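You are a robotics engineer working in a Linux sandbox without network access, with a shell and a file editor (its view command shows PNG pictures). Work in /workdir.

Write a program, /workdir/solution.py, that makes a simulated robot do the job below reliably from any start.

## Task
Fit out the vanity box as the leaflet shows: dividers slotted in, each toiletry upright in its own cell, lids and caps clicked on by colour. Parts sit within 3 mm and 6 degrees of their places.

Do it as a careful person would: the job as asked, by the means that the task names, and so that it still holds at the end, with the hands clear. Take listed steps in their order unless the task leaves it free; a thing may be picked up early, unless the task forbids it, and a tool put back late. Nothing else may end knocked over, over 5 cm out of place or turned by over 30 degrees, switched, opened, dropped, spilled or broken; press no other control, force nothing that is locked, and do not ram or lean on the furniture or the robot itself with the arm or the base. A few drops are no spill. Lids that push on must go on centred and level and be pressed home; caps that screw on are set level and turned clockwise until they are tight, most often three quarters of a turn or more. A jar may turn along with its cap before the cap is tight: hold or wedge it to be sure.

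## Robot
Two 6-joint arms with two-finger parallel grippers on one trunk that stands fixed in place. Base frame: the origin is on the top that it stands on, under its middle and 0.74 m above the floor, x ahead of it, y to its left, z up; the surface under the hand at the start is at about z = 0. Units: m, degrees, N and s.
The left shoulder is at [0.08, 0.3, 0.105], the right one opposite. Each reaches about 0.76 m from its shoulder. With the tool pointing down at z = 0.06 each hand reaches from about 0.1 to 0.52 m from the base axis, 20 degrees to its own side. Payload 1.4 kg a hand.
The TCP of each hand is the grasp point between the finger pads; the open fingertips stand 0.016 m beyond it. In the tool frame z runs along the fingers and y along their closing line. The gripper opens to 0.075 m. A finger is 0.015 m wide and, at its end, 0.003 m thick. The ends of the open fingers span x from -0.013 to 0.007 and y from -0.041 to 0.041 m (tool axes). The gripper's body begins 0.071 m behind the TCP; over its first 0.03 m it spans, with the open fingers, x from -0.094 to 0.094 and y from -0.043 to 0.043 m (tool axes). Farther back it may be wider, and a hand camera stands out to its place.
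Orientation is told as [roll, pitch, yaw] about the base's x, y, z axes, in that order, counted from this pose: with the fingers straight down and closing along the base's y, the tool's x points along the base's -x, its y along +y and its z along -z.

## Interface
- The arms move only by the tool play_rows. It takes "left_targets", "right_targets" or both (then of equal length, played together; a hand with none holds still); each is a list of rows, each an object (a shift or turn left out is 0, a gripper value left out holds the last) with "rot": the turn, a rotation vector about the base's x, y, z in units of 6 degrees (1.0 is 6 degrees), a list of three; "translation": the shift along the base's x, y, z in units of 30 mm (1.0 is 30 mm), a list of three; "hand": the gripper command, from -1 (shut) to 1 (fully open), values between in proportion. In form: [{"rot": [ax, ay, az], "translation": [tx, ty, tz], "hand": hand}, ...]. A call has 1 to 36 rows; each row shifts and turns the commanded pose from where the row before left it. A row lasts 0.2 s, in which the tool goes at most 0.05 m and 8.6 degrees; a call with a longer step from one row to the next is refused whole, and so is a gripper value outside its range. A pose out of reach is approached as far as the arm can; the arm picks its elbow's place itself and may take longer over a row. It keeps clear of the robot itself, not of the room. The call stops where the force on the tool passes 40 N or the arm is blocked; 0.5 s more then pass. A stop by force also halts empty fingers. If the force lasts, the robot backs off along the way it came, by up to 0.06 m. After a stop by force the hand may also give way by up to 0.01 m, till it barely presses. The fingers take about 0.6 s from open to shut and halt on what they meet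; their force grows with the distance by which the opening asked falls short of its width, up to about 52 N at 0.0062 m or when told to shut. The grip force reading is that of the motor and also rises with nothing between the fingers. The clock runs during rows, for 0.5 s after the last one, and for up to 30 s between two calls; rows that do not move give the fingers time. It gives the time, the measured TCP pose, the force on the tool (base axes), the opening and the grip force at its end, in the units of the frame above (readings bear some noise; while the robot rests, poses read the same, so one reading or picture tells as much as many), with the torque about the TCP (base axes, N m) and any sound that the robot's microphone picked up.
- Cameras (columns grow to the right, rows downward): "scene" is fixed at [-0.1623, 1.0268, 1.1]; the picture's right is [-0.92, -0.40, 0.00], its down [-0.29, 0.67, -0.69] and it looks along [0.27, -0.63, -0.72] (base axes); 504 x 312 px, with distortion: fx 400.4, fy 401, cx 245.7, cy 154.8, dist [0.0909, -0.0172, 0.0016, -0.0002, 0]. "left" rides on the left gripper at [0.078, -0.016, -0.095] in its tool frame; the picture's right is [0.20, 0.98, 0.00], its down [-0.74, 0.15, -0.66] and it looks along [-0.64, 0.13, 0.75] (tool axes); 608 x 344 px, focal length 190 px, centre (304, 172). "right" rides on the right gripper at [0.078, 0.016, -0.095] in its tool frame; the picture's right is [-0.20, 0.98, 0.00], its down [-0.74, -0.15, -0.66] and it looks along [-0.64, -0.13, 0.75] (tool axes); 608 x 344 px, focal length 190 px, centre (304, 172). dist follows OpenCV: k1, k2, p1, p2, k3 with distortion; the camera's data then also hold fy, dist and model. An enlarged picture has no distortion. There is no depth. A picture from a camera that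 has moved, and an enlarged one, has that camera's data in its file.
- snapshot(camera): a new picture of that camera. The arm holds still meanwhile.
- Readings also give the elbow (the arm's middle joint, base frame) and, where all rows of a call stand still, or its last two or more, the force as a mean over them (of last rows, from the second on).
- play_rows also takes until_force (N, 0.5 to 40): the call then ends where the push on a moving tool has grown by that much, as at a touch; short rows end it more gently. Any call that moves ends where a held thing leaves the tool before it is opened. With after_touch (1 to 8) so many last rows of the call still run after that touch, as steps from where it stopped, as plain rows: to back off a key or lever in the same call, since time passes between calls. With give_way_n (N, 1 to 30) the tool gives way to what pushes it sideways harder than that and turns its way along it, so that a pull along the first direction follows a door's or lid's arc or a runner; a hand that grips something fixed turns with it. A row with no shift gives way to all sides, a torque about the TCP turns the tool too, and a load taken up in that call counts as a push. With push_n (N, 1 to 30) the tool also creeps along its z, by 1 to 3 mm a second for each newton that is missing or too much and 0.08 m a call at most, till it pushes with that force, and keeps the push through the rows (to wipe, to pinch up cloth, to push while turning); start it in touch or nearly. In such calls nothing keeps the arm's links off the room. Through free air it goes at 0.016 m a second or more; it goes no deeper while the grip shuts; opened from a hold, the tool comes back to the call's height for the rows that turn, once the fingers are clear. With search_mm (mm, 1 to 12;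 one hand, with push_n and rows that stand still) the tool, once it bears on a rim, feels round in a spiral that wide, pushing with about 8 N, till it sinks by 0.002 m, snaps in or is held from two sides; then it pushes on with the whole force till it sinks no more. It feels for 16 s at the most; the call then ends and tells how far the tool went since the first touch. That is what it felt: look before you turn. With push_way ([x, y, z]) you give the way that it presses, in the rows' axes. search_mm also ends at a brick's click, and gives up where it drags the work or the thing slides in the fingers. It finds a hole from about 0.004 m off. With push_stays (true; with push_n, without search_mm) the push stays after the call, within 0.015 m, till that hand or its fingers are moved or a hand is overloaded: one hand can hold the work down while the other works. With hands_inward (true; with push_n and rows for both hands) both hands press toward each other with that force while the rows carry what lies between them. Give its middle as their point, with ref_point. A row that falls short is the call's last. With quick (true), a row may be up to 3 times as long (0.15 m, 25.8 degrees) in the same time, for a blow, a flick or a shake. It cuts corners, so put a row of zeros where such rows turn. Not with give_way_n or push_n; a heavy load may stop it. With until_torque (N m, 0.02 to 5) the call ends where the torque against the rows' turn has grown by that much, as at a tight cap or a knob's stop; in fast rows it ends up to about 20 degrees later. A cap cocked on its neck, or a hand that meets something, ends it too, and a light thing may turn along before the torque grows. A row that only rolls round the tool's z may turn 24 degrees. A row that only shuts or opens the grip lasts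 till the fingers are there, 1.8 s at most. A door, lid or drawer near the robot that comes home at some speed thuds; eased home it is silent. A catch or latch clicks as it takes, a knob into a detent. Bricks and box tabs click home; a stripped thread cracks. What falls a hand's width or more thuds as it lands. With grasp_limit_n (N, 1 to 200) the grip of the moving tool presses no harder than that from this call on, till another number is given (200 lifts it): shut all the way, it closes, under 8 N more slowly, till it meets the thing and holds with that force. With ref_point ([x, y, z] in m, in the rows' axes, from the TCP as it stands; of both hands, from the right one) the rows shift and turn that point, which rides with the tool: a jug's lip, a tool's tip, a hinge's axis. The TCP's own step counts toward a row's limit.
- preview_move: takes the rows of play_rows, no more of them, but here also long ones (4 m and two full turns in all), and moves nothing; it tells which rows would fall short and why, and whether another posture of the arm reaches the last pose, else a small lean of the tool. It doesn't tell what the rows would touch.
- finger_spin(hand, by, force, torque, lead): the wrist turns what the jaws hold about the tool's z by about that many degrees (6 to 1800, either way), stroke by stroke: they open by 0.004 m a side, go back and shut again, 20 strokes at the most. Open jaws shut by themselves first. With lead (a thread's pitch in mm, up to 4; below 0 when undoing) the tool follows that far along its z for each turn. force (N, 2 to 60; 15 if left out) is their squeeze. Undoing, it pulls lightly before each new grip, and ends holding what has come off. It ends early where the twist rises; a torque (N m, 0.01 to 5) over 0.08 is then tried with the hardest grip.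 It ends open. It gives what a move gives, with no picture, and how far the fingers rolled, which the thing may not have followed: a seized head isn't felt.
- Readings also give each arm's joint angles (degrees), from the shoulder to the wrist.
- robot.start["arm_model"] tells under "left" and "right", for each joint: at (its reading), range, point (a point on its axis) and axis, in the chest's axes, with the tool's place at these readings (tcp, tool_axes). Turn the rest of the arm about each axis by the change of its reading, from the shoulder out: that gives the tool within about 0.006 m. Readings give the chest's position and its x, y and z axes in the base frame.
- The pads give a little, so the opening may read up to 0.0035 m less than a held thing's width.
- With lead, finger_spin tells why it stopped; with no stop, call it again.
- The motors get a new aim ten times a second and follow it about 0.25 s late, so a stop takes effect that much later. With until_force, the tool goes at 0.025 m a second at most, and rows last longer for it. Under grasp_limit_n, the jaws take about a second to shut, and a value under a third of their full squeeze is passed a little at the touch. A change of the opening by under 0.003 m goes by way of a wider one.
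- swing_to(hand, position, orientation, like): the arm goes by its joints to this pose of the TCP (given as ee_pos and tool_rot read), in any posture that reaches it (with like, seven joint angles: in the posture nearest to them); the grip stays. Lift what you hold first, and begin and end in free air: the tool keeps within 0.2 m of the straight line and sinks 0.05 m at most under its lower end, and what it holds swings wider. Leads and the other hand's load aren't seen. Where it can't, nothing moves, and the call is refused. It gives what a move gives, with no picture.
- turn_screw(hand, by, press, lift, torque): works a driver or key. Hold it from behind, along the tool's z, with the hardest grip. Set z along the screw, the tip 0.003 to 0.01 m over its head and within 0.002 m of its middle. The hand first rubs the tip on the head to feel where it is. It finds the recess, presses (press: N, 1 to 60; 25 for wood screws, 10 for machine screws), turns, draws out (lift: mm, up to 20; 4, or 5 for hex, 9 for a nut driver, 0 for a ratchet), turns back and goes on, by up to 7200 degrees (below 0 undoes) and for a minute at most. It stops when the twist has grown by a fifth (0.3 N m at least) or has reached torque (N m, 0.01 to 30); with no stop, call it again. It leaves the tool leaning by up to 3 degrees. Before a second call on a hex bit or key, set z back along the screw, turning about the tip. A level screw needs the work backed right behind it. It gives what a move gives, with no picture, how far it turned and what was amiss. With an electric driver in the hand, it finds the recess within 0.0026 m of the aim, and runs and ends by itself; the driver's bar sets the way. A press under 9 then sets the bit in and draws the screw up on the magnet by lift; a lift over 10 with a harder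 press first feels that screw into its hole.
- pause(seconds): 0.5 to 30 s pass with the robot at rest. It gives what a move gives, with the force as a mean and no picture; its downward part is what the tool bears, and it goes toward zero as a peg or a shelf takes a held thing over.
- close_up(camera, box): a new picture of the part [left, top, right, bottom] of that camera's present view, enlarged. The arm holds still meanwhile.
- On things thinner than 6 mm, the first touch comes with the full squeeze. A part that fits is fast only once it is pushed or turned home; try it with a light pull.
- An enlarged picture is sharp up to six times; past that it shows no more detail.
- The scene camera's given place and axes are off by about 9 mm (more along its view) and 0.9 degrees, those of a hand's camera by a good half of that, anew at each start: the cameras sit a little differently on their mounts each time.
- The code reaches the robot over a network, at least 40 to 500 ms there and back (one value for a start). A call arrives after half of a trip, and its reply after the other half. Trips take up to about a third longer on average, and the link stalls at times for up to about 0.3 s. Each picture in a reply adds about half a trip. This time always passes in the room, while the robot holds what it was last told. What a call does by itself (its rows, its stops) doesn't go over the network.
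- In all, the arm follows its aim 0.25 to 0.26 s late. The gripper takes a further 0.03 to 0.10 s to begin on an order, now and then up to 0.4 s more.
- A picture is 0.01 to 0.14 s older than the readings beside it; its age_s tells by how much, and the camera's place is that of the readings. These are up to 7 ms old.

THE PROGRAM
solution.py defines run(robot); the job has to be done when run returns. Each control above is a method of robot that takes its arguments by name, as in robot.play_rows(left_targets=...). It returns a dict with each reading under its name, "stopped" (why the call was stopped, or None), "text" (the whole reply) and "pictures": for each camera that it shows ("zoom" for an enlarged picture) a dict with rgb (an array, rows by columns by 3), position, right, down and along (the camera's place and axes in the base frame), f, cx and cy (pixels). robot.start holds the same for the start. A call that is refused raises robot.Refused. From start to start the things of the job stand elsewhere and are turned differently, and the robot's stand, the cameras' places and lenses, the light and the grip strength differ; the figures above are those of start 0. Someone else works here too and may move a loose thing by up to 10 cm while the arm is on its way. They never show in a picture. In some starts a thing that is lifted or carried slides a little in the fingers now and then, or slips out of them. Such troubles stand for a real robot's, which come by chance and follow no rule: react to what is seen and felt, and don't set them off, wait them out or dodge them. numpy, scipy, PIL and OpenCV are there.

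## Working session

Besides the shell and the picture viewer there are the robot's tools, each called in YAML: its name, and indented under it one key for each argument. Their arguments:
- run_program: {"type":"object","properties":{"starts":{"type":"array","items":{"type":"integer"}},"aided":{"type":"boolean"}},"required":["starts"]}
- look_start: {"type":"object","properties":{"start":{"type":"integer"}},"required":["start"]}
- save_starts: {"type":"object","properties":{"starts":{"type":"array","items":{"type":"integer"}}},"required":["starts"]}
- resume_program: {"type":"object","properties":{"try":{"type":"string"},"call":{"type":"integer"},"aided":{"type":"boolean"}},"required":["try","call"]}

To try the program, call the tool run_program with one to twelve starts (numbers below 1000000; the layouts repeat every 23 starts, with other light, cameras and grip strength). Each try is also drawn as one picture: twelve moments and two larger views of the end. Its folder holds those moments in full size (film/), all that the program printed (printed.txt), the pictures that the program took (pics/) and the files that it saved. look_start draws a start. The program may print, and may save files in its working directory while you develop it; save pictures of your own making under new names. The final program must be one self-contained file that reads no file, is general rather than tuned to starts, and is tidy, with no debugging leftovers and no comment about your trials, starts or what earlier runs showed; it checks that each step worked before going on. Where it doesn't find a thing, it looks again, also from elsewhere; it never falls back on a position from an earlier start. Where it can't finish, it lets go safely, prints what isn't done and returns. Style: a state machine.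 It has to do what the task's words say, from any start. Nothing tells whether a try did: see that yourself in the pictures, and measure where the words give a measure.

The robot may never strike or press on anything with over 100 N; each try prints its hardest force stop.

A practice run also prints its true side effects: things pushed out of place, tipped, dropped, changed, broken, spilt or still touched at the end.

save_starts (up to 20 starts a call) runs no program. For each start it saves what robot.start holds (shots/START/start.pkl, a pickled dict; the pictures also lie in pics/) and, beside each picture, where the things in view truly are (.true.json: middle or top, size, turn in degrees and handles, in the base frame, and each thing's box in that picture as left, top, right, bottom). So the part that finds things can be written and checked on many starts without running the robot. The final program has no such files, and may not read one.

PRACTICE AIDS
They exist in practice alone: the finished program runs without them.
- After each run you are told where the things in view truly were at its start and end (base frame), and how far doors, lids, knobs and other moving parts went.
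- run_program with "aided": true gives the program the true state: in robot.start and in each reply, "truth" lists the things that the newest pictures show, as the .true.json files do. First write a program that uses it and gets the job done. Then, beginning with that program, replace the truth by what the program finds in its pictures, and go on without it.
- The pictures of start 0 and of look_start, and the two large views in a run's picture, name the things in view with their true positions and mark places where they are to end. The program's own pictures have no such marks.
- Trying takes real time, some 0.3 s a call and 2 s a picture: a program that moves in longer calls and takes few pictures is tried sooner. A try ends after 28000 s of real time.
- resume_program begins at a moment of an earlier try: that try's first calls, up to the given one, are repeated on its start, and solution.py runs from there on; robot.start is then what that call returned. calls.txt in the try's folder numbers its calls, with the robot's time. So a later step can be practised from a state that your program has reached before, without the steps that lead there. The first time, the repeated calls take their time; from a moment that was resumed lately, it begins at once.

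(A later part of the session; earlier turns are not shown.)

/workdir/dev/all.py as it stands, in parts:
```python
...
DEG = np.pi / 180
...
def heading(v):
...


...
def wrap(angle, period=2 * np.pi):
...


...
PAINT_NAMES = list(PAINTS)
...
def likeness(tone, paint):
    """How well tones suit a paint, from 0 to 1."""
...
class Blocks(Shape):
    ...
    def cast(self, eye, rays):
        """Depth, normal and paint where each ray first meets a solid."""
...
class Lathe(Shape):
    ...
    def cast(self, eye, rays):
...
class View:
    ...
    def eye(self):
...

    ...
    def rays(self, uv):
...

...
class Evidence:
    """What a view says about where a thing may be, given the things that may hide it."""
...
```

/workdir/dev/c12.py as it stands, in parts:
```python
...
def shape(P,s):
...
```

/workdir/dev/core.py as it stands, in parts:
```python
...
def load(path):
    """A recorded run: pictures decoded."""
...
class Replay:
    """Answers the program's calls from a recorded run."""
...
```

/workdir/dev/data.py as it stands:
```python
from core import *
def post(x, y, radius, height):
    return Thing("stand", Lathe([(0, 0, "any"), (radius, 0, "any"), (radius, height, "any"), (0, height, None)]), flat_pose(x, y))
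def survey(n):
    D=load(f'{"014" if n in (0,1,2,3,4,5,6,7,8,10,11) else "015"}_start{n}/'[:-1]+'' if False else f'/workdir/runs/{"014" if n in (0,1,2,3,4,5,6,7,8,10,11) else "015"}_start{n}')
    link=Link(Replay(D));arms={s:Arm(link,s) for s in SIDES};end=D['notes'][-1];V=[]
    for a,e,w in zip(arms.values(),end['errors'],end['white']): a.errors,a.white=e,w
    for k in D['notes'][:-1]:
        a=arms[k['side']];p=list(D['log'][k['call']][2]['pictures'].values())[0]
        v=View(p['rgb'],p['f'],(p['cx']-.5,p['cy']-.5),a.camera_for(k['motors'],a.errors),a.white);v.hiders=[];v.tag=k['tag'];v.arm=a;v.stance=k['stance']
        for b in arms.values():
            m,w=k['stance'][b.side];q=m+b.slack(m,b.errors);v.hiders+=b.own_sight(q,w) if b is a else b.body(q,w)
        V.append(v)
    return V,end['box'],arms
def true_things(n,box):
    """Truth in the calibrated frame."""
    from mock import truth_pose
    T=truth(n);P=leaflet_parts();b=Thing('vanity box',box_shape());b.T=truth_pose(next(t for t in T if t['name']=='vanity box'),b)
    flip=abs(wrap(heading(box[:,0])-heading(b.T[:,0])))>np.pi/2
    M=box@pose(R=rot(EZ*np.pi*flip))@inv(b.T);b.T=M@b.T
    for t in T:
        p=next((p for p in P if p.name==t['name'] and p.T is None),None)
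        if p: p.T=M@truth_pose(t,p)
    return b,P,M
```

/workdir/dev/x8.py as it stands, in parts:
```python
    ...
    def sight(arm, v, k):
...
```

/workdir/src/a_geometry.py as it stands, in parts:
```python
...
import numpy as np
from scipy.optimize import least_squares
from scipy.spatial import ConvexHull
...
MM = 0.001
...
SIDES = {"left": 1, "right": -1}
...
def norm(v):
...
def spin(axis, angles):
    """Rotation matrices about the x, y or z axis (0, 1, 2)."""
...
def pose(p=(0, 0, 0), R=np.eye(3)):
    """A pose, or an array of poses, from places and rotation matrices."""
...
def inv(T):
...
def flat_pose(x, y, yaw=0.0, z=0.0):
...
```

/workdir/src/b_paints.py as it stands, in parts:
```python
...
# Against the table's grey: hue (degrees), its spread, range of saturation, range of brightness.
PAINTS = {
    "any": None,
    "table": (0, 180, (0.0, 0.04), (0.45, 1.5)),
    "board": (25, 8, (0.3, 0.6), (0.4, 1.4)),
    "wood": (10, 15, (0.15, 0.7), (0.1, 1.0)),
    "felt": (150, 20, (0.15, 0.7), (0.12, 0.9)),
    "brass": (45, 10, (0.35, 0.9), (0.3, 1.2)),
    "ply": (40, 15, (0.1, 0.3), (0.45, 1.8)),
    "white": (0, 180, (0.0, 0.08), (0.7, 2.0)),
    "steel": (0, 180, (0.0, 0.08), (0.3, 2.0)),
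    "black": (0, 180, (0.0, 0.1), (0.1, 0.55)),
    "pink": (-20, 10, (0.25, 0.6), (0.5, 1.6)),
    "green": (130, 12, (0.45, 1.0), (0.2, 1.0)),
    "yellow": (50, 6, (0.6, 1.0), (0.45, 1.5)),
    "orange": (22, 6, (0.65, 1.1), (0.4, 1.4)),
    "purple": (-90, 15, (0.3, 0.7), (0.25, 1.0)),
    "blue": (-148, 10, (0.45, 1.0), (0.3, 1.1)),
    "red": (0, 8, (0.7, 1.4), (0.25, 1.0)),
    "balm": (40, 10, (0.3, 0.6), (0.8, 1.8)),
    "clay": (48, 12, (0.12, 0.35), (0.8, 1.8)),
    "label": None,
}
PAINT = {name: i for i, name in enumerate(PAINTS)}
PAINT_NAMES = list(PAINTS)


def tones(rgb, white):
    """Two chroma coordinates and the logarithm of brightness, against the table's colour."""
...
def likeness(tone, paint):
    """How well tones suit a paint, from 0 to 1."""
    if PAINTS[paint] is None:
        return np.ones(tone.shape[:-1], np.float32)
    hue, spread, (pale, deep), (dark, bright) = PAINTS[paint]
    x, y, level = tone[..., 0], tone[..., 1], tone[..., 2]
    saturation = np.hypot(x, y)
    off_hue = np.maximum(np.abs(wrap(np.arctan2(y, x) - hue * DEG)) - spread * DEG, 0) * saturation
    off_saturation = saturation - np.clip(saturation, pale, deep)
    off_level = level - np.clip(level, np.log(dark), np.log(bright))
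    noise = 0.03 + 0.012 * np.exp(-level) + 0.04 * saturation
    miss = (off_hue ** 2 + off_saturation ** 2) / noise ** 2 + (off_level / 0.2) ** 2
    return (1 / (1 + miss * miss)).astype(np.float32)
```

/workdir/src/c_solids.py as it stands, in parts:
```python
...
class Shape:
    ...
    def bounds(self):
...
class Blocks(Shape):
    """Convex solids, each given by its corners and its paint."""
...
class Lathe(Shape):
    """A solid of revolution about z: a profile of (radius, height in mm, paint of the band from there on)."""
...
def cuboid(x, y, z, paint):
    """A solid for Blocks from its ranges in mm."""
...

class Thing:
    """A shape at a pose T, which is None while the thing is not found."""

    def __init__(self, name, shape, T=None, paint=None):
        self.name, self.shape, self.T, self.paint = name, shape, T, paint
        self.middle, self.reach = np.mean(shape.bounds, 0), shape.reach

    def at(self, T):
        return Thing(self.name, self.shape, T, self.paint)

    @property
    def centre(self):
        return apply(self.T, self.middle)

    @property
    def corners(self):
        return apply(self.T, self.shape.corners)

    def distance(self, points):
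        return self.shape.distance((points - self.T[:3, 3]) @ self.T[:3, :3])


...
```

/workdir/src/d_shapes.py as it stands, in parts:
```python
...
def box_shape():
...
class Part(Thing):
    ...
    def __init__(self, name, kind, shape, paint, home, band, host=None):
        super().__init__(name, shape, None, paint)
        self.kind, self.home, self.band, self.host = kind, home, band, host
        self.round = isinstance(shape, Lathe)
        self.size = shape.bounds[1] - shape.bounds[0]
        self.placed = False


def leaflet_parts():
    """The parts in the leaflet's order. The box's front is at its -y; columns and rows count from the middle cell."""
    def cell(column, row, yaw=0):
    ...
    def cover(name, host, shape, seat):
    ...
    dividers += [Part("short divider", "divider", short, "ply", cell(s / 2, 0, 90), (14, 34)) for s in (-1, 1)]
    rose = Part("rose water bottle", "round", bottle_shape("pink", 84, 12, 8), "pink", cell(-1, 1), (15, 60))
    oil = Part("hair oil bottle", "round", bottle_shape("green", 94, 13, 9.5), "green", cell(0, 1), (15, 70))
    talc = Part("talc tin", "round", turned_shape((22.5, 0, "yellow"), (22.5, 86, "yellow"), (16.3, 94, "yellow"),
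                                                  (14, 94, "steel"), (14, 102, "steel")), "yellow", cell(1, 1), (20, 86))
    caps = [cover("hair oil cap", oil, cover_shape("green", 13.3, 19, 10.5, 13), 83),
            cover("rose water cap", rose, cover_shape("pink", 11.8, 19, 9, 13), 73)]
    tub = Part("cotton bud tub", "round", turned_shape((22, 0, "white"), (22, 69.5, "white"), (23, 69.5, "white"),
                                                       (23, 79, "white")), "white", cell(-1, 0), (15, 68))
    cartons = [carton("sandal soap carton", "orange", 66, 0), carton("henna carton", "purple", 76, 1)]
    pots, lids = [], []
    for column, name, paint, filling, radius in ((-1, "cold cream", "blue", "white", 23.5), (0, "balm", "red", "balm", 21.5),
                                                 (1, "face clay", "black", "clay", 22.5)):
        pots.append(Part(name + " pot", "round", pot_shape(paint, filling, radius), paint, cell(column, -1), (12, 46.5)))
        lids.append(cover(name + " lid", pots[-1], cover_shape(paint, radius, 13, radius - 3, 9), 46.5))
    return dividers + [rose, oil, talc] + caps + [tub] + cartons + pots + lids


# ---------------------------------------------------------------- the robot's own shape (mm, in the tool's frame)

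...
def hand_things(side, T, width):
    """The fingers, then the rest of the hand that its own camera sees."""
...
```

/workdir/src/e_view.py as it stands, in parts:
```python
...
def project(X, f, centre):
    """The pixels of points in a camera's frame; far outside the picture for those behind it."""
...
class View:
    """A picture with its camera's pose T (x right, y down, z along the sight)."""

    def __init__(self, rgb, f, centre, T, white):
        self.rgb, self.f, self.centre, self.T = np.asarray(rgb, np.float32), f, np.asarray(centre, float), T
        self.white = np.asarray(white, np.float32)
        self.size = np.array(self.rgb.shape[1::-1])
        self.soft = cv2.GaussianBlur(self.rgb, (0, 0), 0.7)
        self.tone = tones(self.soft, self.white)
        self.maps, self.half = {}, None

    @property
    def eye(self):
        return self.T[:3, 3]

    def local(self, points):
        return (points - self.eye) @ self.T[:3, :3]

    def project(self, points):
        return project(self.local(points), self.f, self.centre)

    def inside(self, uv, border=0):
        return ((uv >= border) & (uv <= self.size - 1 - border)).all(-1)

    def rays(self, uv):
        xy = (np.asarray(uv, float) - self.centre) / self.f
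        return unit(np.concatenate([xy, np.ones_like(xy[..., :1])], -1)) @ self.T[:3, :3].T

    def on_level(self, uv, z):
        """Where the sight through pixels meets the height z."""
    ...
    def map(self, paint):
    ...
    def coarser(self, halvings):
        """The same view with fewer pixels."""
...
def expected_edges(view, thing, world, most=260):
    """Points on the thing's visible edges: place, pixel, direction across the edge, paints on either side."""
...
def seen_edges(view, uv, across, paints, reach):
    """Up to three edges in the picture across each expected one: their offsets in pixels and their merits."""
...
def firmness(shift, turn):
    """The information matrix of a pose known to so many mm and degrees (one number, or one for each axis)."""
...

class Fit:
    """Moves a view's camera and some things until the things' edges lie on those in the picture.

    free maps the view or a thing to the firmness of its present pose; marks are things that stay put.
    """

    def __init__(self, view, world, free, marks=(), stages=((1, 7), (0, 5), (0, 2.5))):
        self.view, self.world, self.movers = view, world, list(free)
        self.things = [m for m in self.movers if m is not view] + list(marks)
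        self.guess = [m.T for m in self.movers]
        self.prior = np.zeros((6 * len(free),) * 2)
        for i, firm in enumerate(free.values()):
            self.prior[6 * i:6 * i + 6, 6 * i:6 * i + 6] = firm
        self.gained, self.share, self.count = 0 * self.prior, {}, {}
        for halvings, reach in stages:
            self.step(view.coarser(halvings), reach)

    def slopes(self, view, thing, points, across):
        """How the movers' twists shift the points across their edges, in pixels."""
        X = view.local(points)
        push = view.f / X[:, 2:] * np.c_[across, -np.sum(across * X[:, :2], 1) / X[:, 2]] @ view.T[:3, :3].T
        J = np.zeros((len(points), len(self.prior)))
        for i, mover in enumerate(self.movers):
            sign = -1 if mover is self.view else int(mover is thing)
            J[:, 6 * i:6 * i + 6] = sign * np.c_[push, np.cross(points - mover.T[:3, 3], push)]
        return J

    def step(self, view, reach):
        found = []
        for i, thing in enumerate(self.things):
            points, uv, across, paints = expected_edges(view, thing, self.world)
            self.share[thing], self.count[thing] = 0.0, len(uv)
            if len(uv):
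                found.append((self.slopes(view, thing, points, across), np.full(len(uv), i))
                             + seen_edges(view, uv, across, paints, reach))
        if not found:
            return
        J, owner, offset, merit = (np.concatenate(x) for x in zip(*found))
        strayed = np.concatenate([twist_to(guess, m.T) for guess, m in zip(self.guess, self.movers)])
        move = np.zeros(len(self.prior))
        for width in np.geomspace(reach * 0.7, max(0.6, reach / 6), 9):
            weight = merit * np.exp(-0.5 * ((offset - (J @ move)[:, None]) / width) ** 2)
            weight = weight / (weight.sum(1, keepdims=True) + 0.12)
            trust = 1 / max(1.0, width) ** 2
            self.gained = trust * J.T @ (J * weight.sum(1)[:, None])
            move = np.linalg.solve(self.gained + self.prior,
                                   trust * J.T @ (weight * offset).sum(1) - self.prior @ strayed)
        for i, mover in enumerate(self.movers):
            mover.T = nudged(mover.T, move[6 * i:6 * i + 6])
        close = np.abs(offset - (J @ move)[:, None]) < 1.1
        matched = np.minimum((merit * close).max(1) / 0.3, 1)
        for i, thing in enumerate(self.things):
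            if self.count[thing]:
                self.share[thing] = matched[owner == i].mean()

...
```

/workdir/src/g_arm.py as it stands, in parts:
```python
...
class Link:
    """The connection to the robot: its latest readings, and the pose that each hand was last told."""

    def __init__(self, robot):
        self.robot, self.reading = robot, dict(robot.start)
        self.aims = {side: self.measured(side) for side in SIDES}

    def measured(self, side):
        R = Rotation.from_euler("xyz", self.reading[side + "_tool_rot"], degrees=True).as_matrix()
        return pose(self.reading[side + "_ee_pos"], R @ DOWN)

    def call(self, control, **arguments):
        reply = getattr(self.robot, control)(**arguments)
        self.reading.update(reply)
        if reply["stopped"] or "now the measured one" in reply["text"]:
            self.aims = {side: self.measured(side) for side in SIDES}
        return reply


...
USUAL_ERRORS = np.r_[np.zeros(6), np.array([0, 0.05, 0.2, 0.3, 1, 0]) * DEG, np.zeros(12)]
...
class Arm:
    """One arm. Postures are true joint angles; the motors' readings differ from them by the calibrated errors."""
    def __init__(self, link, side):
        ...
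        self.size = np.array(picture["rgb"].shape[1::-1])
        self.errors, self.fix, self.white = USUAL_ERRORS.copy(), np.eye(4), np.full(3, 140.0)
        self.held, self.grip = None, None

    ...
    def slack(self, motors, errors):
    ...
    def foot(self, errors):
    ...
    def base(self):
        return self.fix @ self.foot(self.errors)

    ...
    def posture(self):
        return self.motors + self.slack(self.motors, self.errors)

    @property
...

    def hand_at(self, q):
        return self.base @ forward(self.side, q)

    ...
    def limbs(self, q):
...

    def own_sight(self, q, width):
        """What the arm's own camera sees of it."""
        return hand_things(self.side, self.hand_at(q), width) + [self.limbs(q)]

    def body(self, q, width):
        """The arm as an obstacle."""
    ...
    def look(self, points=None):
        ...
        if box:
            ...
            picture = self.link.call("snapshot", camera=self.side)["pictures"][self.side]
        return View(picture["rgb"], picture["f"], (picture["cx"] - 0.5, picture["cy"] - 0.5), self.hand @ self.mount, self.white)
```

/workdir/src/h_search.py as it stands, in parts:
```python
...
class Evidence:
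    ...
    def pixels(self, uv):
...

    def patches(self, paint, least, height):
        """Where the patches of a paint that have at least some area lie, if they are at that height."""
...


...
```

View /workdir/dev/a.png

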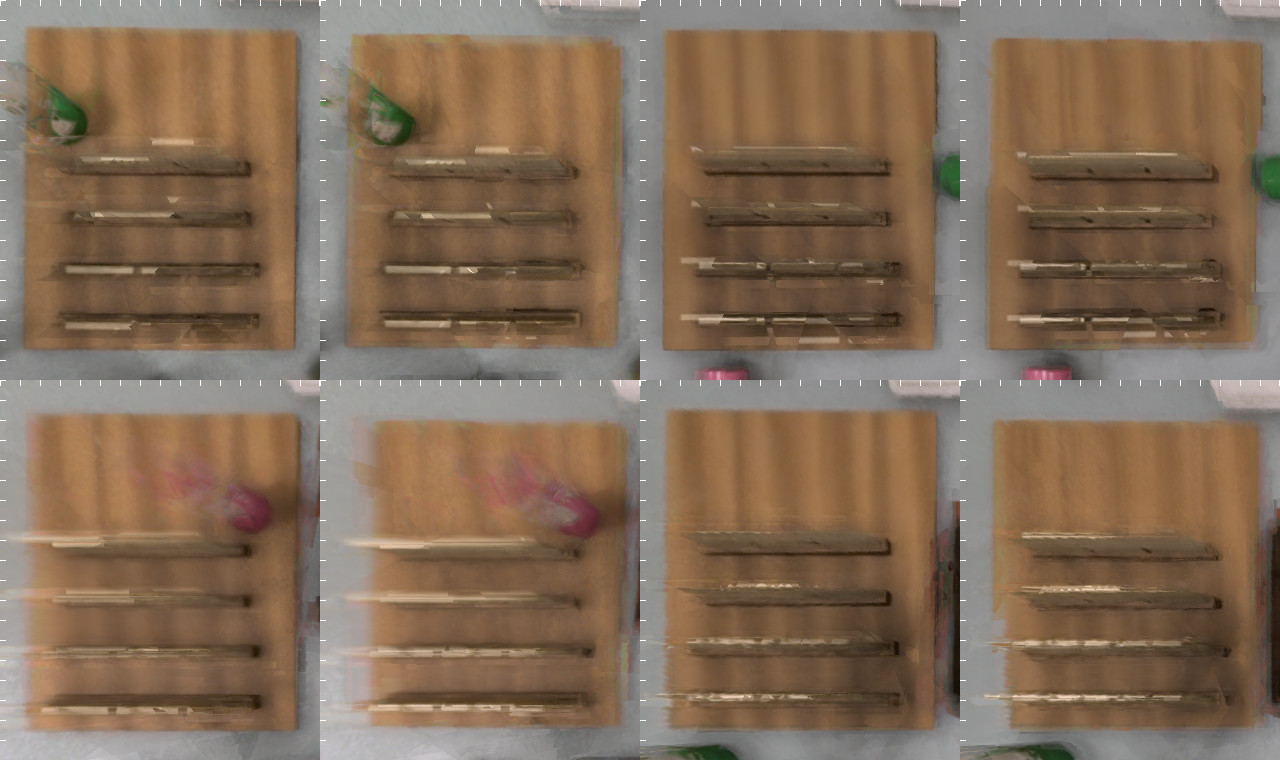

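```bash
cd /workdir/dev && cat > c21.py <<'E'
from data import *
from collections import defaultdict
S=defaultdict(list)
for n in range(23):
    V,box,arms=survey(n);b,P,M=true_things(n,box);P=[p for p in P if p.T is not None]
    up=[p for p in P if p.T[2,2]>0.99]
    for v in V:
        W=v.hiders+[b]+P;e=Evidence(v,[]);which,depth,normal,paint=cast(W,v.eye,e.rays);h,w=e.depth.shape
        key=(which*100+paint).reshape(h,w).astype(np.float32);k=np.ones((3,3));same=(cv2.erode(key,k)==cv2.dilate(key,k)).ravel()
        tone=v.tone[2:4*h:4,2:4*w:4].reshape(-1,3)
        for i,t in enumerate(W):
            if t is b or t in up:
                for pa in np.unique(paint[which==i]):
                    for top in (0,1):
                        m=(which==i)&(paint==pa)&same&((normal[:,2]>0.5)==top)
                        if m.any(): x=tone[m];S[(t.name[:12],PAINT_NAMES[pa],top)].append(x[::1+len(x)//15])
        X=v.eye+e.rays*(-v.eye[2]/np.minimum(e.rays[:,2:],-.01))
        m=(which<0)&(X[:,0]>0)&(X[:,0]<.12)&(np.abs(X[:,1])<.19)&same
        if m.any(): x=tone[m];S[('table','table',1)].append(x[::1+len(x)//15])
for k in sorted(S):
    x=np.vstack(S[k]);mu=np.median(x,0);h0=heading(mu);hue=(h0+wrap(np.arctan2(x[:,1],x[:,0])-h0))/DEG
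    if len(x)>15: print(f'{k[0]:13s}{k[1]:7s}{k[2]} n{len(x):5d} hue',np.percentile(hue,[10,50,90]).round(),'sat',np.percentile(np.hypot(x[:,0],x[:,1]),[10,50,90]).round(2),'lev',np.exp(np.percentile(x[:,2],[5,50,95])).round(2),'like',likeness(x,k[1]).mean().round(2))
E
python3 c21.py
```

```text
balm lid     red    1 n   96 hue [-7.  2.  4.] sat [0.2  0.72 0.95] lev [0.51 0.69 1.59] like 0.57
balm pot     balm   1 n  745 hue [39. 40. 41.] sat [0.33 0.39 0.43] lev [0.8  1.23 1.51] like 0.99
balm pot     label  0 n  765 hue [ 7. 15. 28.] sat [0.09 0.15 0.57] lev [0.32 0.77 1.09] like 1.0
balm pot     red    0 n  191 hue [0. 4. 6.] sat [0.5  1.09 1.38] lev [0.2  0.37 0.89] like 0.77
balm pot     red    1 n   76 hue [-7.  3.  6.] sat [0.19 0.8  1.17] lev [0.24 0.51 1.51] like 0.6
cold cream l blue   0 n   28 hue [-138. -136.  -95.] sat [0.18 0.52 0.63] lev [0.29 0.42 0.78] like 0.74
cold cream l blue   1 n  379 hue [-139. -137. -129.] sat [0.25 0.59 0.68] lev [0.41 0.73 1.27] like 0.81
cold cream p blue   0 n  225 hue [-140. -138. -134.] sat [0.45 0.74 0.85] lev [0.24 0.36 0.83] like 0.83
cold cream p blue   1 n   69 hue [-139. -135. -118.] sat [0.12 0.5  0.73] lev [0.27 0.61 1.57] like 0.52
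cold cream p label  0 n  793 hue [-136.   15.   33.] sat [0.03 0.08 0.36] lev [0.37 0.78 1.06] like 1.0
cold cream p white  1 n 1048 hue [-32.  -9.   9.] sat [0.03 0.04 0.05] lev [1.19 1.7  2.  ] like 1.0
cotton bud t white  0 n 2134 hue [-25.  15.  31.] sat [0.03 0.05 0.1 ] lev [0.64 0.94 1.28] like 0.95
cotton bud t white  1 n 1614 hue [-33. -14.   9.] sat [0.02 0.03 0.04] lev [1.13 1.6  1.84] like 1.0
face clay po black  0 n  115 hue [-25.  23.  43.] sat [0.03 0.07 0.22] lev [0.09 0.17 0.39] like 0.86
face clay po black  1 n   18 hue [-63.  21.  30.] sat [0.03 0.08 0.3 ] lev [0.15 0.32 0.65] like 0.73
face clay po clay   1 n  592 hue [42. 43. 45.] sat [0.19 0.21 0.23] lev [0.71 1.05 1.29] like 0.97
face clay po label  0 n  480 hue [16. 24. 34.] sat [0.06 0.1  0.22] lev [0.17 0.79 1.11] like 1.0
hair oil bot green  0 n  200 hue [ 96. 106. 123.] sat [0.39 0.51 0.61] lev [0.18 0.3  0.39] like 0.46
hair oil bot green  1 n  756 hue [115. 121. 124.] sat [0.46 0.53 0.58] lev [0.29 0.45 0.54] like 0.95
hair oil bot label  0 n  897 hue [24. 33. 96.] sat [0.08 0.12 0.33] lev [0.37 0.9  1.17] like 1.0
hair oil bot white  0 n   41 hue [24. 34. 43.] sat [0.06 0.08 0.1 ] lev [0.5  0.92 1.51] like 0.92
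hair oil bot white  1 n  227 hue [-5.  7. 34.] sat [0.03 0.04 0.08] lev [0.8  1.55 1.86] like 0.98
hair oil cap green  0 n  227 hue [ 79. 104. 119.] sat [0.39 0.56 0.67] lev [0.16 0.26 0.56] like 0.3
hair oil cap green  1 n  933 hue [119. 124. 126.] sat [0.29 0.45 0.55] lev [0.37 0.56 0.83] like 0.72
henna carton purple 0 n 2341 hue [-91. -81. -44.] sat [0.15 0.36 0.43] lev [0.31 0.44 0.8 ] like 0.74
henna carton purple 1 n 1617 hue [-92. -91. -87.] sat [0.29 0.37 0.41] lev [0.48 0.7  0.85] like 0.95
long divider ply    0 n 1901 hue [31. 34. 36.] sat [0.23 0.39 0.49] lev [0.29 0.47 1.2 ] like 0.47
long divider ply    1 n  520 hue [30. 33. 37.] sat [0.15 0.22 0.42] lev [0.4  0.96 1.6 ] like 0.83
rose water b label  0 n  535 hue [-7. 18. 25.] sat [0.08 0.14 0.42] lev [0.65 0.92 1.19] like 1.0
rose water b pink   0 n  109 hue [-15. -10.  -4.] sat [0.4  0.44 0.53] lev [0.46 0.56 0.7 ] like 0.9
rose water b pink   1 n  573 hue [-15. -14. -11.] sat [0.4  0.43 0.45] lev [0.69 0.89 1.08] like 0.99
rose water b white  0 n   26 hue [-9. 10. 17.] sat [0.04 0.12 0.22] lev [0.9  1.   1.62] like 0.64
rose water b white  1 n   88 hue [-8.  4. 14.] sat [0.03 0.05 0.1 ] lev [1.   1.54 1.88] like 0.96
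rose water c pink   0 n   81 hue [-12.  -8.  -3.] sat [0.41 0.5  0.55] lev [0.33 0.5  0.82] like 0.69
rose water c pink   1 n  255 hue [-16. -14. -10.] sat [0.38 0.4  0.46] lev [0.51 0.93 1.15] like 0.98
sandal soap  orange 0 n 2067 hue [21. 23. 26.] sat [0.58 0.9  1.07] lev [0.38 0.52 0.84] like 0.88
sandal soap  orange 1 n 1670 hue [21. 23. 24.] sat [0.68 0.81 0.87] lev [0.63 0.86 0.97] like 0.98
short divide ply    0 n 1917 hue [30. 32. 35.] sat [0.24 0.28 0.33] lev [0.43 0.65 1.06] like 0.94
short divide ply    1 n  152 hue [30. 34. 36.] sat [0.16 0.21 0.32] lev [0.55 1.12 1.51] like 0.98
table        table  1 n 5748 hue [-310. -156.  -37.] sat [0.   0.01 0.02] lev [0.63 1.06 1.24] like 0.97
talc tin     steel  0 n   36 hue [-101.   29.   35.] sat [0.03 0.1  0.29] lev [0.55 0.73 1.92] like 0.6
talc tin     steel  1 n  833 hue [-113.    3.   32.] sat [0.03 0.04 0.11] lev [0.62 1.   2.04] like 0.92
talc tin     yellow 0 n 2619 hue [41. 44. 46.] sat [0.47 0.72 0.87] lev [0.44 0.62 0.9 ] like 0.84
talc tin     yellow 1 n 1045 hue [44. 46. 47.] sat [0.58 0.75 0.82] lev [0.67 0.89 1.15] like 0.94
vanity box   felt   1 n 6336 hue [140. 145. 149.] sat [0.16 0.24 0.3 ] lev [0.28 0.46 0.63] like 0.98
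vanity box   wood   0 n 6446 hue [16. 23. 31.] sat [0.21 0.51 0.72] lev [0.1  0.22 0.52] like 0.93
vanity box   wood   1 n 5799 hue [10. 16. 19.] sat [0.21 0.36 0.48] lev [0.31 0.52 0.79] like 0.99
```

```bash
cd /workdir && python3 - <<'E'
import re
# paints
p='src/b_paints.py';s=open(p).read()
s=s[:s.index('PAINTS = {')]+'''PAINTS = {
    "any": None,
    "label": None,
    "table": (0, 180, (0.0, 0.025), (0.45, 1.4)),
    "skirting": (42, 15, (0.08, 0.5), (0.08, 0.42)),
    "board": (27, 4, (0.38, 0.6), (0.4, 1.3)),
    "wood": (19, 11, (0.2, 0.72), (0.08, 0.8)),
    "felt": (145, 12, (0.13, 0.35), (0.1, 0.8)),
    "brass": (43, 7, (0.35, 0.95), (0.2, 1.3)),
    "ply": (34, 5, (0.15, 0.38), (0.3, 1.8)),
    "white": (5, 35, (0.035, 0.11), (0.62, 2.2)),
    "snow": (0, 180, (0.0, 0.06), (1.45, 2.2)),
    "steel": (0, 180, (0.0, 0.11), (0.45, 2.2)),
    "black": (0, 180, (0.0, 0.14), (0.06, 0.45)),
    "pink": (-11, 7, (0.33, 0.6), (0.33, 1.3)),
    "green": (110, 17, (0.36, 0.75), (0.14, 0.9)),
    "yellow": (45, 4, (0.55, 1.0), (0.35, 1.3)),
    "orange": (23, 4, (0.7, 1.15), (0.33, 1.2)),
    "purple": (-80, 16, (0.22, 0.5), (0.25, 1.0)),
    "blue": (-137, 7, (0.35, 0.95), (0.2, 1.3)),
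    "red": (2, 6, (0.55, 1.45), (0.18, 1.2)),
    "balm": (40, 3, (0.32, 0.45), (0.8, 1.6)),
    "clay": (43, 4, (0.17, 0.25), (0.7, 1.4)),
}
'''+s[s.index('PAINT = {name'):]
s=s.replace('noise = 0.03 + 0.012 * np.exp(-level) + 0.04 * saturation','noise = 0.012 + 0.006 * np.exp(-level) + 0.1 * saturation')
open(p,'w').write(s)

# view / fit over several views
p='src/e_view.py';s=open(p).read()
s=s.replace('''    """A picture with its camera's pose T (x right, y down, z along the sight)."""

    def __init__(self, rgb, f, centre, T, white):
        self.rgb, self.f, self.centre, self.T = np.asarray(rgb, np.float32), f, np.asarray(centre, float), T
        self.white = np.asarray(white, np.float32)
        self.size = np.array(self.rgb.shape[1::-1])
        self.soft = cv2.GaussianBlur(self.rgb, (0, 0), 0.7)
        self.tone = tones(self.soft, self.white)
        self.maps, self.half = {}, None
''','''    """A picture with its camera's pose T (x right, y down, z along the sight).

    riders are the things that move with the camera, in its frame; robot is the rest of the robot as it stood.
    """

    def __init__(self, rgb, f, centre, T, white):
        self.rgb, self.f, self.centre, self.T = np.asarray(rgb, np.float32), f, np.asarray(centre, float), T
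        self.size = np.array(self.rgb.shape[1::-1])
        self.soft = cv2.GaussianBlur(self.rgb, (0, 0), 0.7)
        self.riders, self.robot = [], []
        self.balance(white)

    def balance(self, white):
        self.white = np.asarray(white, np.float32)
        self.tone = tones(self.soft, self.white)
        self.maps, self.half = {}, None

    @property
    def hiders(self):
        return [thing.at(self.T @ thing.T) for thing in self.riders] + self.robot
''')
s=s[:s.index('class Fit:')]+'''class Fit:
    """Moves cameras and things until the things' edges lie on those in the pictures.

    free maps a view or a thing to the firmness of its present pose; marks are things that stay put.
    Each stage tells how often the pictures are halved and how many pixels away an edge is sought.
    """

    def __init__(self, views, world, free, marks=(), stages=((1, 7), (0, 5), (0, 2.5))):
        self.views, self.world, self.movers = views, world, list(free)
        self.things = [m for m in self.movers if m not in views] + list(marks)
        self.guess = [m.T for m in self.movers]
        self.prior = block_diag(*free.values())
        self.gained, self.share, self.count = 0 * self.prior, {}, {}
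        for halvings, reach in stages:
            self.step(halvings, reach)

    def slopes(self, view, focal, thing, points, across):
        """How the movers' twists shift the points across their edges, in pixels."""
        X = view.local(points)
        push = focal / X[:, 2:] * np.c_[across, -np.sum(across * X[:, :2], 1) / X[:, 2]] @ view.T[:3, :3].T
        J = np.zeros((len(points), len(self.prior)))
        for i, mover in enumerate(self.movers):
            if mover is view or mover is thing:
                J[:, 6 * i:6 * i + 6] = (1 if mover is thing else -1) * np.c_[push, np.cross(points - mover.T[:3, 3], push)]
        return J

    def step(self, halvings, reach):
        found = []
        self.share, self.count = dict.fromkeys(self.things, 0.0), dict.fromkeys(self.things, 0)
        for view in self.views:
            coarse, world = view.coarser(halvings), view.hiders + self.world
            for i, thing in enumerate(self.things):
                points, uv, across, paints = expected_edges(coarse, thing, world)
                self.count[thing] += len(uv)
                if len(uv):
                    found.append((self.slopes(view, coarse.f, thing, points, across), np.full(len(uv), i))
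                                 + seen_edges(coarse, uv, across, paints, reach))
        if not found:
            return
'''+s[s.index('        J, owner, offset, merit = '):]
open(p,'w').write(s)
p='src/a_geometry.py';s=open(p).read()
s=s.replace('from scipy.optimize import','from scipy.linalg import block_diag\nfrom scipy.optimize import')
open(p,'w').write(s)

# arm: no local fix; views carry the robot's stance
p='src/g_arm.py';s=open(p).read()
s=s.replace('''        self.errors, self.fix, self.white = USUAL_ERRORS.copy(), np.eye(4), np.full(3, 140.0)''','''        self.errors, self.white = USUAL_ERRORS.copy(), np.full(3, 140.0)''')
s=s.replace('return self.fix @ self.foot(self.errors)','return self.foot(self.errors)')
s=s.replace('''        return self.motors + self.slack(self.motors, self.errors)
''','''        return self.posture_at(self.motors)
''')
s=s.replace('''    def hand_at(self, q):''','''    def posture_at(self, motors):
        return motors + self.slack(motors, self.errors)

    def hand_at(self, q):''')
s=s.replace('''    def own_sight(self, q, width):
        """What the arm's own camera sees of it."""
        return hand_things(self.side, self.hand_at(q), width) + [self.limbs(q)]

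''','')
s=s[:s.index('        return View(picture["rgb"]')]+'''        return Shot(picture, self)


class Shot(View):
    """A view from a hand, with the readings at which it was taken."""

    def __init__(self, picture, arm):
        super().__init__(picture["rgb"], picture["f"], (picture["cx"] - 0.5, picture["cy"] - 0.5), None, arm.white)
        self.arm, self.stance = arm, {each: (each.motors, each.width) for each in arm.link.arms}
        self.place()

    def place(self):
        """Works out where the camera and the robot were, by the present calibration."""
        self.robot = []
        for arm, (motors, width) in self.stance.items():
            q = arm.posture_at(motors)
            if arm is self.arm:
                self.T, self.riders = arm.hand_at(q) @ arm.mount, hand_things(arm.side, inv(arm.mount), width)
            self.robot += [arm.limbs(q)] if arm is self.arm else arm.body(q, width)
'''
s=s.replace('''        self.aims = {side: self.measured(side) for side in SIDES}

    def measured''','''        self.aims = {side: self.measured(side) for side in SIDES}
        self.arms = [Arm(self, side) for side in SIDES]

    def measured''')
s=s.replace('''    """The connection to the robot: its latest readings, and the pose that each hand was last told."""''','''    """The connection to the robot: its arms, its latest readings, and the pose that each hand was last told."""''')
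open(p,'w').write(s)

# shapes: cues, rests, fixtures
p='src/d_shapes.py';s=open(p).read()
s=s.replace('''        self.placed = False
''','''        self.placed = False
        rolls = (0, 90) if kind == "carton" else (0,)
        self.rests = [UPRIGHT] + [(tilt, play, roll) for roll in rolls for tilt, play in ((90, 0), (45, 35))]
        self.rests += [(180, 0, 0)] * (kind != "carton") + [(160, 15, 0)] * (kind == "cover")
''')
s=s.replace('''        lids.append(cover(''','''        pots[-1].cues = [paint, filling]
        lids.append(cover(''')
s=s.replace('"blue", "white", 23.5','"blue", "snow", 23.5').replace('''(23, 79, "white")), "white", cell''','''(23, 79, "white")), "snow", cell''')
s=s.replace('''# ---------------------------------------------------------------- the robot's own shape''','''# ---------------------------------------------------------------- what else stands on the table (mm)

BOARD_TOP = 8.0
RACK_SLOTS = (-130, -80, -30, 20)


def board_shape(with_rails):
    rails = [cuboid((x + s * 3, x + s * 7), (-90, 90), (BOARD_TOP, 18), "any") for x in RACK_SLOTS for s in (-1, 1)]
    return Blocks([cuboid((-160, 160), (-135, 135), (0, BOARD_TOP), "board")] + rails * with_rails)


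def leaflet_shape():
    """A sheet that leans back on a prop."""
    def prism(outline, half_width, paint):
        return np.array([(x, y, z) for x, z in outline for y in (-half_width, half_width)]) * MM, paint

    return Blocks([prism(((0, 7), (149, 264), (152, 262), (3, 5)), 210, "white"),
                   prism(((2, 0), (150, 258), (200, 0)), 195, "any")])


def slab(name, x, y, z):
    return Thing(name, Blocks([cuboid(x, y, z, "any")]), np.eye(4))


def post(x, y, radius, height):
    return Thing("stand", Lathe([(0, 0, "any"), (radius, 0, "any"), (radius, height, "any"), (0, height, None)]), flat_pose(x, y))


# ---------------------------------------------------------------- the robot's own shape''')
open(p,'w').write(s)
p='src/c_solids.py';s=open(p).read()
s=s.replace('''class Thing:
    """A shape at a pose T, which is None while the thing is not found."""
''','''UPRIGHT = (0, 0, 0)


class Thing:
    """A shape at a pose T, which is None while the thing is not found.

    cues are the paints that it is sought by. Each of its rests is a tilt, the play of that tilt and
    a roll about its own axis, in degrees.
    """
''').replace('''        self.middle, self.reach = np.mean(shape.bounds, 0), shape.reach
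''','''        self.middle, self.reach = np.mean(shape.bounds, 0), shape.reach
        self.cues, self.rests = [paint], [UPRIGHT]
''')
open(p,'w').write(s)

p='src/h_search.py';s=open(p).read()
s=s[:s.index('    def patches(')]+'''    def votes(self, points, paints):
        """How well each point shows one of the paints, and whether it is in sight at all."""
        X = self.view.local(points)
        uv = project(X, self.view.f, self.view.centre)
        v, u = self.pixels(uv)
        seen = self.view.inside(uv) & (self.depth[v // 4, u // 4] > norm(X) - 6 * MM)
        return np.max([self.view.map(paint) for paint in paints], 0)[v, u] * seen, seen


def weigh(evidence, thing, poses):
    """The sums of Evidence.weigh over several views."""
    return np.sum([each.weigh(thing, poses) for each in evidence], 0)


def likely_places(evidence, thing, low, high, count):
    """The places within an area at which the views agree best in showing the thing's paints."""
    pitch = max(8 * MM, thing.reach / 8)
    heights = np.linspace(12 * MM, max(12 * MM, thing.shape.bounds[1][2]), 1 + int(thing.shape.bounds[1][2] / (2 * pitch)))
    grid = np.stack(np.meshgrid(*(np.arange(a, b, pitch) for a, b in zip(low, high)), heights, indexing="ij"), -1)
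    votes, seen = np.sum([each.votes(grid, thing.cues) for each in evidence], 0)
    score = cv2.GaussianBlur(np.maximum(votes - 0.3 * seen, 0).max(2), (0, 0), 0.25 * thing.reach / pitch)
    places = []
    while len(places) < count and score.max() > 0.08:
        places.append(grid[..., 0, :2].reshape(-1, 2)[score.argmax()])
        score[norm(grid[..., 0, :2] - places[-1]) < 0.02 + thing.reach] = 0
    return places


def grounded(thing, centres, R, ground):
    """Poses with the middle over the centres and the lowest corner at the height of the ground."""
    T = pose(np.c_[centres[:, :2], ground], R)
    T[:, :2, 3] -= (R @ thing.middle)[:, :2]
    T[:, 2, 3] -= (thing.shape.corners @ R[:, 2].T).min(0)
    return T


def search(evidence, thing, place, rest, rng, ground=(0.0, 0.0), turn=np.pi):
    """The best pose of a thing that rests in some way near a place, by drawing poses and keeping the good ones.

    It comes after its weight and its area in sight.
    """
    tilt, play, roll = np.array(rest) * DEG
    spread = 6 * MM + 0.3 * thing.reach
    drawn = rng.normal([*place, 0, np.mean(ground), tilt], [spread, spread, turn, np.ptp(ground), play], (300, 5))
    for shrink in (0.4, 0.25, 0.12, 0.06, 0):
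        drawn[:, 3] = np.clip(drawn[:, 3], *ground)
        poses = grounded(thing, drawn, spin(2, drawn[:, 2]) @ spin(0, drawn[:, 4]) @ spin(2, roll), drawn[:, 3])
        weight, seen = weigh(evidence, thing, poses)
        order = np.argsort(-weight)
        elite = drawn[order[:10]]
        step = shrink * np.array([spread, spread, min(turn, 0.9), 2 * np.ptp(ground), play])
        drawn = np.vstack([elite, np.repeat(elite, 9, 0) + rng.normal(0, step, (90, 5))])
    return weight[order[0]], seen[order[0]], poses[order[0]]
'''
open(p,'w').write(s)
E
cat > src/k_room.py <<'E'


# ---------------------------------------------------------------- what is known to be where

class Room:
    """The things on the table as last seen, and the walls behind it and to its right."""

    def __init__(self, rng):
        self.rng = rng
        self.box = Thing("vanity box", box_shape(), paint="felt")
        self.leaflet = Thing("leaflet", leaflet_shape(), paint="white")
        self.boards = [Thing("board", board_shape(False), paint="board") for _ in range(2)]
        self.parts = leaflet_parts()
        self.stands = [post(0, 0, 52, 45), post(0, 0, 42, 900)]
        for s in SIDES.values():
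            self.stands += [post(0.06, 0.3 * s, 42, 100), slab("stand", (22, 98), (300 * s - 102, 300 * s + 102), (0, 12))]
        self.back, self.right = 0.66, -0.40
        self.walls = []

    def things(self, *without):
        """All that is found on the table."""
        found = [thing for thing in [self.box, self.leaflet] + self.boards + self.parts if thing.T is not None]
        return self.stands + [thing for thing in found if thing not in without]

    @property
    def table(self):
        """Two opposite corners of the table."""
        return np.array([-0.04, self.right]), np.array([self.back, self.right + 1.2])

    def evidence(self, shots, *without):
        hiders = [thing for thing in self.things(*without) if thing not in self.boards]
        return [Evidence(shot, shot.hiders + hiders) for shot in shots]

    def best_of(self, evidence, thing, place, count):
        """The views that show most of a place."""
        points = np.r_[place[:2], 0.4 * thing.shape.bounds[1][2] + 0.01] + 0.5 * thing.reach * np.r_[np.eye(3)[:2], -np.eye(3)[:2], [[0, 0, 0]]]
        merit = np.array([each.votes(points, thing.cues)[1].mean() * each.view.f / norm(points[-1] - each.view.eye) for each in evidence])
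        return [evidence[k] for k in np.argsort(-merit)[:count] if merit[k] > 0]

    def refine(self, thing, shots, firm, stages=((0, 5), (0, 3), (0, 2))):
        """Fits a thing's edges in several views."""
        free = {thing: firm, **{shot: firmness(1, 0.25) for shot in shots[1:]}}
        cameras = [shot.T for shot in shots]
        fit = Fit(shots, self.things(thing) + [thing], free, (), stages)
        for shot, T in zip(shots, cameras):
            shot.T = T
        return fit

    def candidates(self, evidence, thing, places, ground=(0.0, 0.0), turn=np.pi):
        """Poses near the places, each with its merit, best first."""
        found = []
        for place in places:
            best = self.best_of(evidence, thing, place, 8)
            for rest in thing.rests if best else ():
                weight, seen, T = search(best, thing, place, rest, self.rng, ground, turn)
                found.append((weight / (seen + 0.3 * thing.reach ** 2) - 0.03 * (rest != UPRIGHT), T, best))
        return sorted(found, key=lambda each: -each[0])

    def find_walls(self, evidence):
        """The walls begin where a dark skirting runs along the table."""
        xs, ys = np.arange(0, 0.9, 0.005), self.box.T[1, 3] - np.arange(-0.55, 0.85, 0.005)
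        grid = np.stack(np.meshgrid(xs, ys, [0.0], indexing="ij"), -1)[:, :, 0]
        votes, seen = np.sum([each.votes(grid, ["skirting"]) for each in evidence], 0)
        back = np.flatnonzero((votes[:, :200].sum(1) > 0.4 * seen[:, :200].sum(1) + 5) & (xs > 0.55))
        right = np.flatnonzero((votes[20:120].sum(0) > 0.4 * seen[20:120].sum(0) + 5) & (ys < -0.37))
        self.back = xs[back[0]] if len(back) else self.back
        self.right = ys[right[0]] if len(right) else self.right

    def find_fixtures(self, shots):
        self.find_walls(self.evidence(shots))
        for thing in [self.leaflet] + self.boards:
            evidence = self.evidence(shots, thing)
            low, high = self.table
            if thing is self.leaflet:
                low = np.array([0.45, low[1]])
            places = [place for place in likely_places(evidence, thing, low, high, 3)
                      if all(norm(place - other.T[:2, 3]) > 0.3 for other in self.boards if other is not thing and other.T is not None)]
            for merit, T, best in self.candidates(evidence, thing, places[:2], turn=0.12)[:1]:
                thing.T = T
                fit = self.refine(thing, [each.view for each in best[:6]], firmness((20, 20, 0.1), (0.01, 0.01, 5)),
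                                  ((2, 5), (1, 5), (0, 4), (0, 2.5)))
                thing.note = (merit, fit.share[thing])
E
cd dev && python3 - <<'E'
s=open('data.py').read()
s=s[:s.index('def post')]+'''def survey(n):
    D=load(f'/workdir/runs/{"014" if n in (0,1,2,3,4,5,6,7,8,10,11) else "015"}_start{n}')
    link=Link(Replay(D));arms={a.side:a for a in link.arms};end=D['notes'][-1];V=[]
    for a,e,w in zip(arms.values(),end['errors'],end['white']): a.errors,a.white=e,w
    for k in D['notes'][:-1]:
        v=Shot(list(D['log'][k['call']][2]['pictures'].values())[0],arms[k['side']]);v.stance={arms[s]:x for s,x in k['stance'].items()};v.place();V.append(v)
    return V,end['box'],arms
'''+s[s.index('def true_things'):]
open('data.py','w').write(s)
E
cat > c22.py <<'E'
from data import *
import time
for n in map(int,sys.argv[1:]):
    V,box,arms=survey(n);R=Room(np.random.default_rng(0));R.box.T=box;t=time.time();R.find_fixtures(V)
    print(n,f'back {R.back:.3f} right {R.right:.3f}',*[f'| {x.T[0,3]-R.back:.3f} {x.T[1,3]-R.right:.3f} {heading(x.T[:,0])/DEG:5.1f} {x.note[0]:.2f} {x.note[1]:.2f}' if x.T is not None else '| none' for x in [R.leaflet]+sorted(R.boards,key=lambda b:b.T[1,3] if b.T is not None else 0)],f'{time.time()-t:.0f}s',flush=True)
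E
export OMP_NUM_THREADS=1; python3 c22.py 0 1 2 3 4 5 6 7 8 9 10 11 > o1.txt 2>&1 & python3 c22.py 12 13 14 15 16 17 18 19 20 21 22 > o2.txt 2>&1; wait; cat o1.txt o2.txt
```

```text
0 back 0.660 right -0.426 | 0.073 0.418   0.7 0.26 0.38 | -0.369 0.316   0.2 0.48 0.79 | -0.369 0.917   0.1 0.23 0.72 4s
1 back 0.695 right -0.625 | 0.050 0.062   0.1 0.34 0.38 | -0.404 0.310   0.2 0.36 0.65 | -0.400 0.913  -0.2 0.19 0.70 4s
2 back 0.660 right -0.484 | 0.136 0.405   6.2 0.32 0.38 | -0.314 0.316  -0.4 0.20 0.66 | -0.325 0.910   4.4 0.14 0.73 3s
3 back 0.700 right -0.633 | 0.058 1.138  -1.9 0.39 0.50 | -0.417 0.311  -0.9 0.29 0.56 | -0.408 0.914  -1.1 0.27 0.69 3s
4 back 0.660 right -0.475 | 0.126 1.139   0.2 0.34 0.36 | -0.317 0.309   0.3 0.28 0.78 | -0.319 0.912   0.2 0.18 0.77 3s
5 back 0.680 right -0.630 | 0.036 0.148  -1.4 0.42 0.43 | -0.405 0.310  -1.3 0.36 0.74 | -0.395 0.912  -1.1 0.30 0.84 3s
6 back 0.660 right -0.672 | 0.132 0.111   1.2 0.33 0.50 | -0.316 0.310   0.9 0.31 0.75 | -0.347 0.910   2.7 0.11 0.73 3s
7 back 0.660 right -0.528 | 0.009 0.769   4.8 0.19 0.40 | -0.305 0.315   0.1 0.30 0.83 | -0.322 0.914  -0.4 0.00 0.56 3s
8 back 0.660 right -0.579 | 0.147 1.051  -0.3 0.32 0.41 | -0.321 0.316   1.2 0.26 0.66 | -0.330 0.930   1.8 0.26 0.76 3s
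9 back 0.745 right -0.579 | 0.051 0.385  -1.5 0.29 0.32 | -0.411 0.310  -0.6 0.45 0.71 | -0.430 0.911  -7.2 0.05 0.68 4s
10 back 0.660 right -0.492 | 0.167 1.220  -1.5 0.39 0.52 | -0.313 0.316  -1.6 0.47 0.75 | -0.299 0.973   1.7 -0.08 0.62 3s
11 back 0.660 right -0.583 | 0.067 -0.068 -66.8 0.34 0.12 | -0.313 0.317   0.5 0.35 0.65 | -0.327 0.930  -3.2 0.10 0.64 3s
12 back 0.660 right -0.467 | 0.138 0.307   2.3 0.40 0.46 | -0.310 0.310   1.4 0.38 0.67 | -0.344 0.920   4.4 0.17 0.60 4s
13 back 0.660 right -0.672 | 0.134 -0.007  -2.5 0.37 0.30 | -0.327 0.305   0.7 0.52 0.64 | -0.321 0.909  -0.2 0.22 0.81 3s
14 back 0.660 right -0.788 | 0.136 0.086  -0.9 0.43 0.53 | -0.322 0.313  -1.6 0.45 0.67 | -0.320 0.927  -2.2 0.24 0.77 3s
15 back 0.660 right -0.839 | -0.204 -0.165 -27.6 0.40 0.15 | -0.384 0.316  -1.3 0.32 0.69 | -0.372 0.936   2.3 0.11 0.79 3s
16 back 0.660 right -0.432 | 0.068 1.186   0.8 0.42 0.36 | -0.375 0.315   0.7 0.48 0.68 | -0.380 0.919   0.3 0.12 0.77 3s
17 back 0.660 right -0.485 | 0.120 1.058  -0.9 0.28 0.43 | -0.326 0.315  -0.5 0.37 0.68 | -0.325 0.919  -0.2 0.26 0.83 3s
18 back 0.660 right -0.484 | 0.159 1.062  -0.1 0.29 0.30 | -0.321 0.315  -0.2 0.44 0.76 | -0.335 0.902  -2.7 0.37 0.80 3s
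19 back 0.770 right -0.585 | 0.105 1.196  -1.7 0.44 0.44 | -0.419 0.314  -0.7 0.29 0.62 | -0.412 0.920  -1.1 0.28 0.74 3s
20 back 0.660 right -0.475 | 0.159 1.191  -0.7 0.46 0.40 | -0.322 0.312  -0.4 0.37 0.73 | -0.319 0.914  -0.4 0.39 0.87 4s
21 back 0.660 right -0.782 | -0.115 -0.141 -30.6 0.46 0.14 | -0.306 0.316  -0.2 0.41 0.77 | -0.311 0.915  -2.6 0.25 0.75 3s
22 back 0.660 right -0.836 | 0.098 0.859  -3.2 0.21 0.42 | -0.370 0.315  -0.7 0.56 0.71 | -0.376 0.940  -2.7 0.06 0.79 3s
```

```bash
cd /workdir && python3 - <<'E'
p='src/b_paints.py';s=open(p).read()
s=s.replace('''    "snow":''','''    "paper": (-10, 20, (0.03, 0.07), (0.9, 2.0)),
    "snow":''');open(p,'w').write(s)
p='src/d_shapes.py';s=open(p).read()
s=s.replace('210, "white")','210, "paper")');open(p,'w').write(s)
p='src/k_room.py';s=open(p).read()
s=s.replace('leaflet_shape(), paint="white"','leaflet_shape(), paint="paper"')
s=s.replace('''        back = np.flatnonzero((votes[:, :200].sum(1) > 0.4 * seen[:, :200].sum(1) + 5) & (xs > 0.55))
''','''        beside = np.abs(np.abs(ys - self.box.T[1, 3]) - 0.42) < 0.1
        back = np.flatnonzero((votes[:, beside].sum(1) > 0.35 * seen[:, beside].sum(1) + 5) & (xs > 0.55))
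''')
s=s.replace('''                low = np.array([0.45, low[1]])
''','''                low, high = (0.45, self.box.T[1, 3] - 0.2), (self.back - 0.08, self.box.T[1, 3] + 0.2)
''')
open(p,'w').write(s)
E
cd dev; export OMP_NUM_THREADS=1; python3 c22.py 0 1 2 3 4 5 6 7 8 9 10 11 > o1.txt 2>&1 & python3 c22.py 12 13 14 15 16 17 18 19 20 21 22 > o2.txt 2>&1; wait; cat o1.txt o2.txt | cut -d'|' -f1,2,3 | cut -c1-75
```

```text
0 back 0.685 right -0.426 | -0.167 0.537  15.6 0.14 0.40 | -0.394 0.316   0
1 back 0.675 right -0.625 | -0.036 0.729   1.2 0.15 0.42 | -0.384 0.310   0
2 back 0.735 right -0.484 | -0.070 0.627  25.2 0.11 0.24 | -0.389 0.316  -0
3 back 0.680 right -0.633 | -0.207 0.516   0.6 0.17 0.65 | -0.397 0.311  -1
4 back 0.730 right -0.475 | -0.210 0.747 -15.0 0.18 0.43 | -0.387 0.309   0
5 back 0.660 right -0.630 | -0.184 0.581   6.8 0.11 0.35 | -0.385 0.310  -1
6 back 0.730 right -0.672 | -0.218 0.764  -7.5 0.21 0.44 | -0.386 0.310   0
7 back 0.745 right -0.528 | -0.207 0.584   1.0 0.10 0.59 | -0.390 0.315   0
8 back 0.725 right -0.579 | -0.202 0.632   0.6 0.18 0.94 | -0.386 0.316   1
9 back 0.725 right -0.579 | -0.200 0.614  -3.4 0.19 0.78 | -0.391 0.310  -0
10 back 0.750 right -0.492 | -0.215 0.523  -1.0 0.06 0.58 | -0.403 0.316  -
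11 back 0.740 right -0.583 | -0.077 0.653  26.9 0.13 0.30 | -0.393 0.317   
12 back 0.735 right -0.467 | -0.224 0.531  -2.8 0.10 0.42 | -0.385 0.310   
13 back 0.730 right -0.672 | -0.211 0.567  -1.1 0.14 0.59 | -0.397 0.305   
14 back 0.725 right -0.788 | -0.026 0.603   4.7 0.14 0.42 | -0.387 0.313  -
15 back 0.680 right -0.839 | -0.219 0.760  -1.3 0.11 0.70 | -0.404 0.316  -
16 back 0.670 right -0.432 | 0.005 0.665  -3.2 0.10 0.27 | -0.385 0.315   0
17 back 0.720 right -0.485 | -0.007 0.675  -6.8 0.03 0.31 | -0.386 0.315  -
18 back 0.725 right -0.484 | -0.222 0.536  -3.1 0.15 0.56 | -0.385 0.315  -
19 back 0.740 right -0.585 | -0.202 0.535  -2.5 0.20 0.71 | -0.389 0.314  -
20 back 0.725 right -0.475 | -0.161 0.712 -16.4 0.12 0.29 | -0.387 0.312  -
21 back 0.740 right -0.782 | -0.205 0.605   1.0 0.25 0.97 | -0.386 0.316  -
22 back 0.680 right -0.836 | -0.200 0.631  -0.9 0.07 1.00 | -0.390 0.315  -
```

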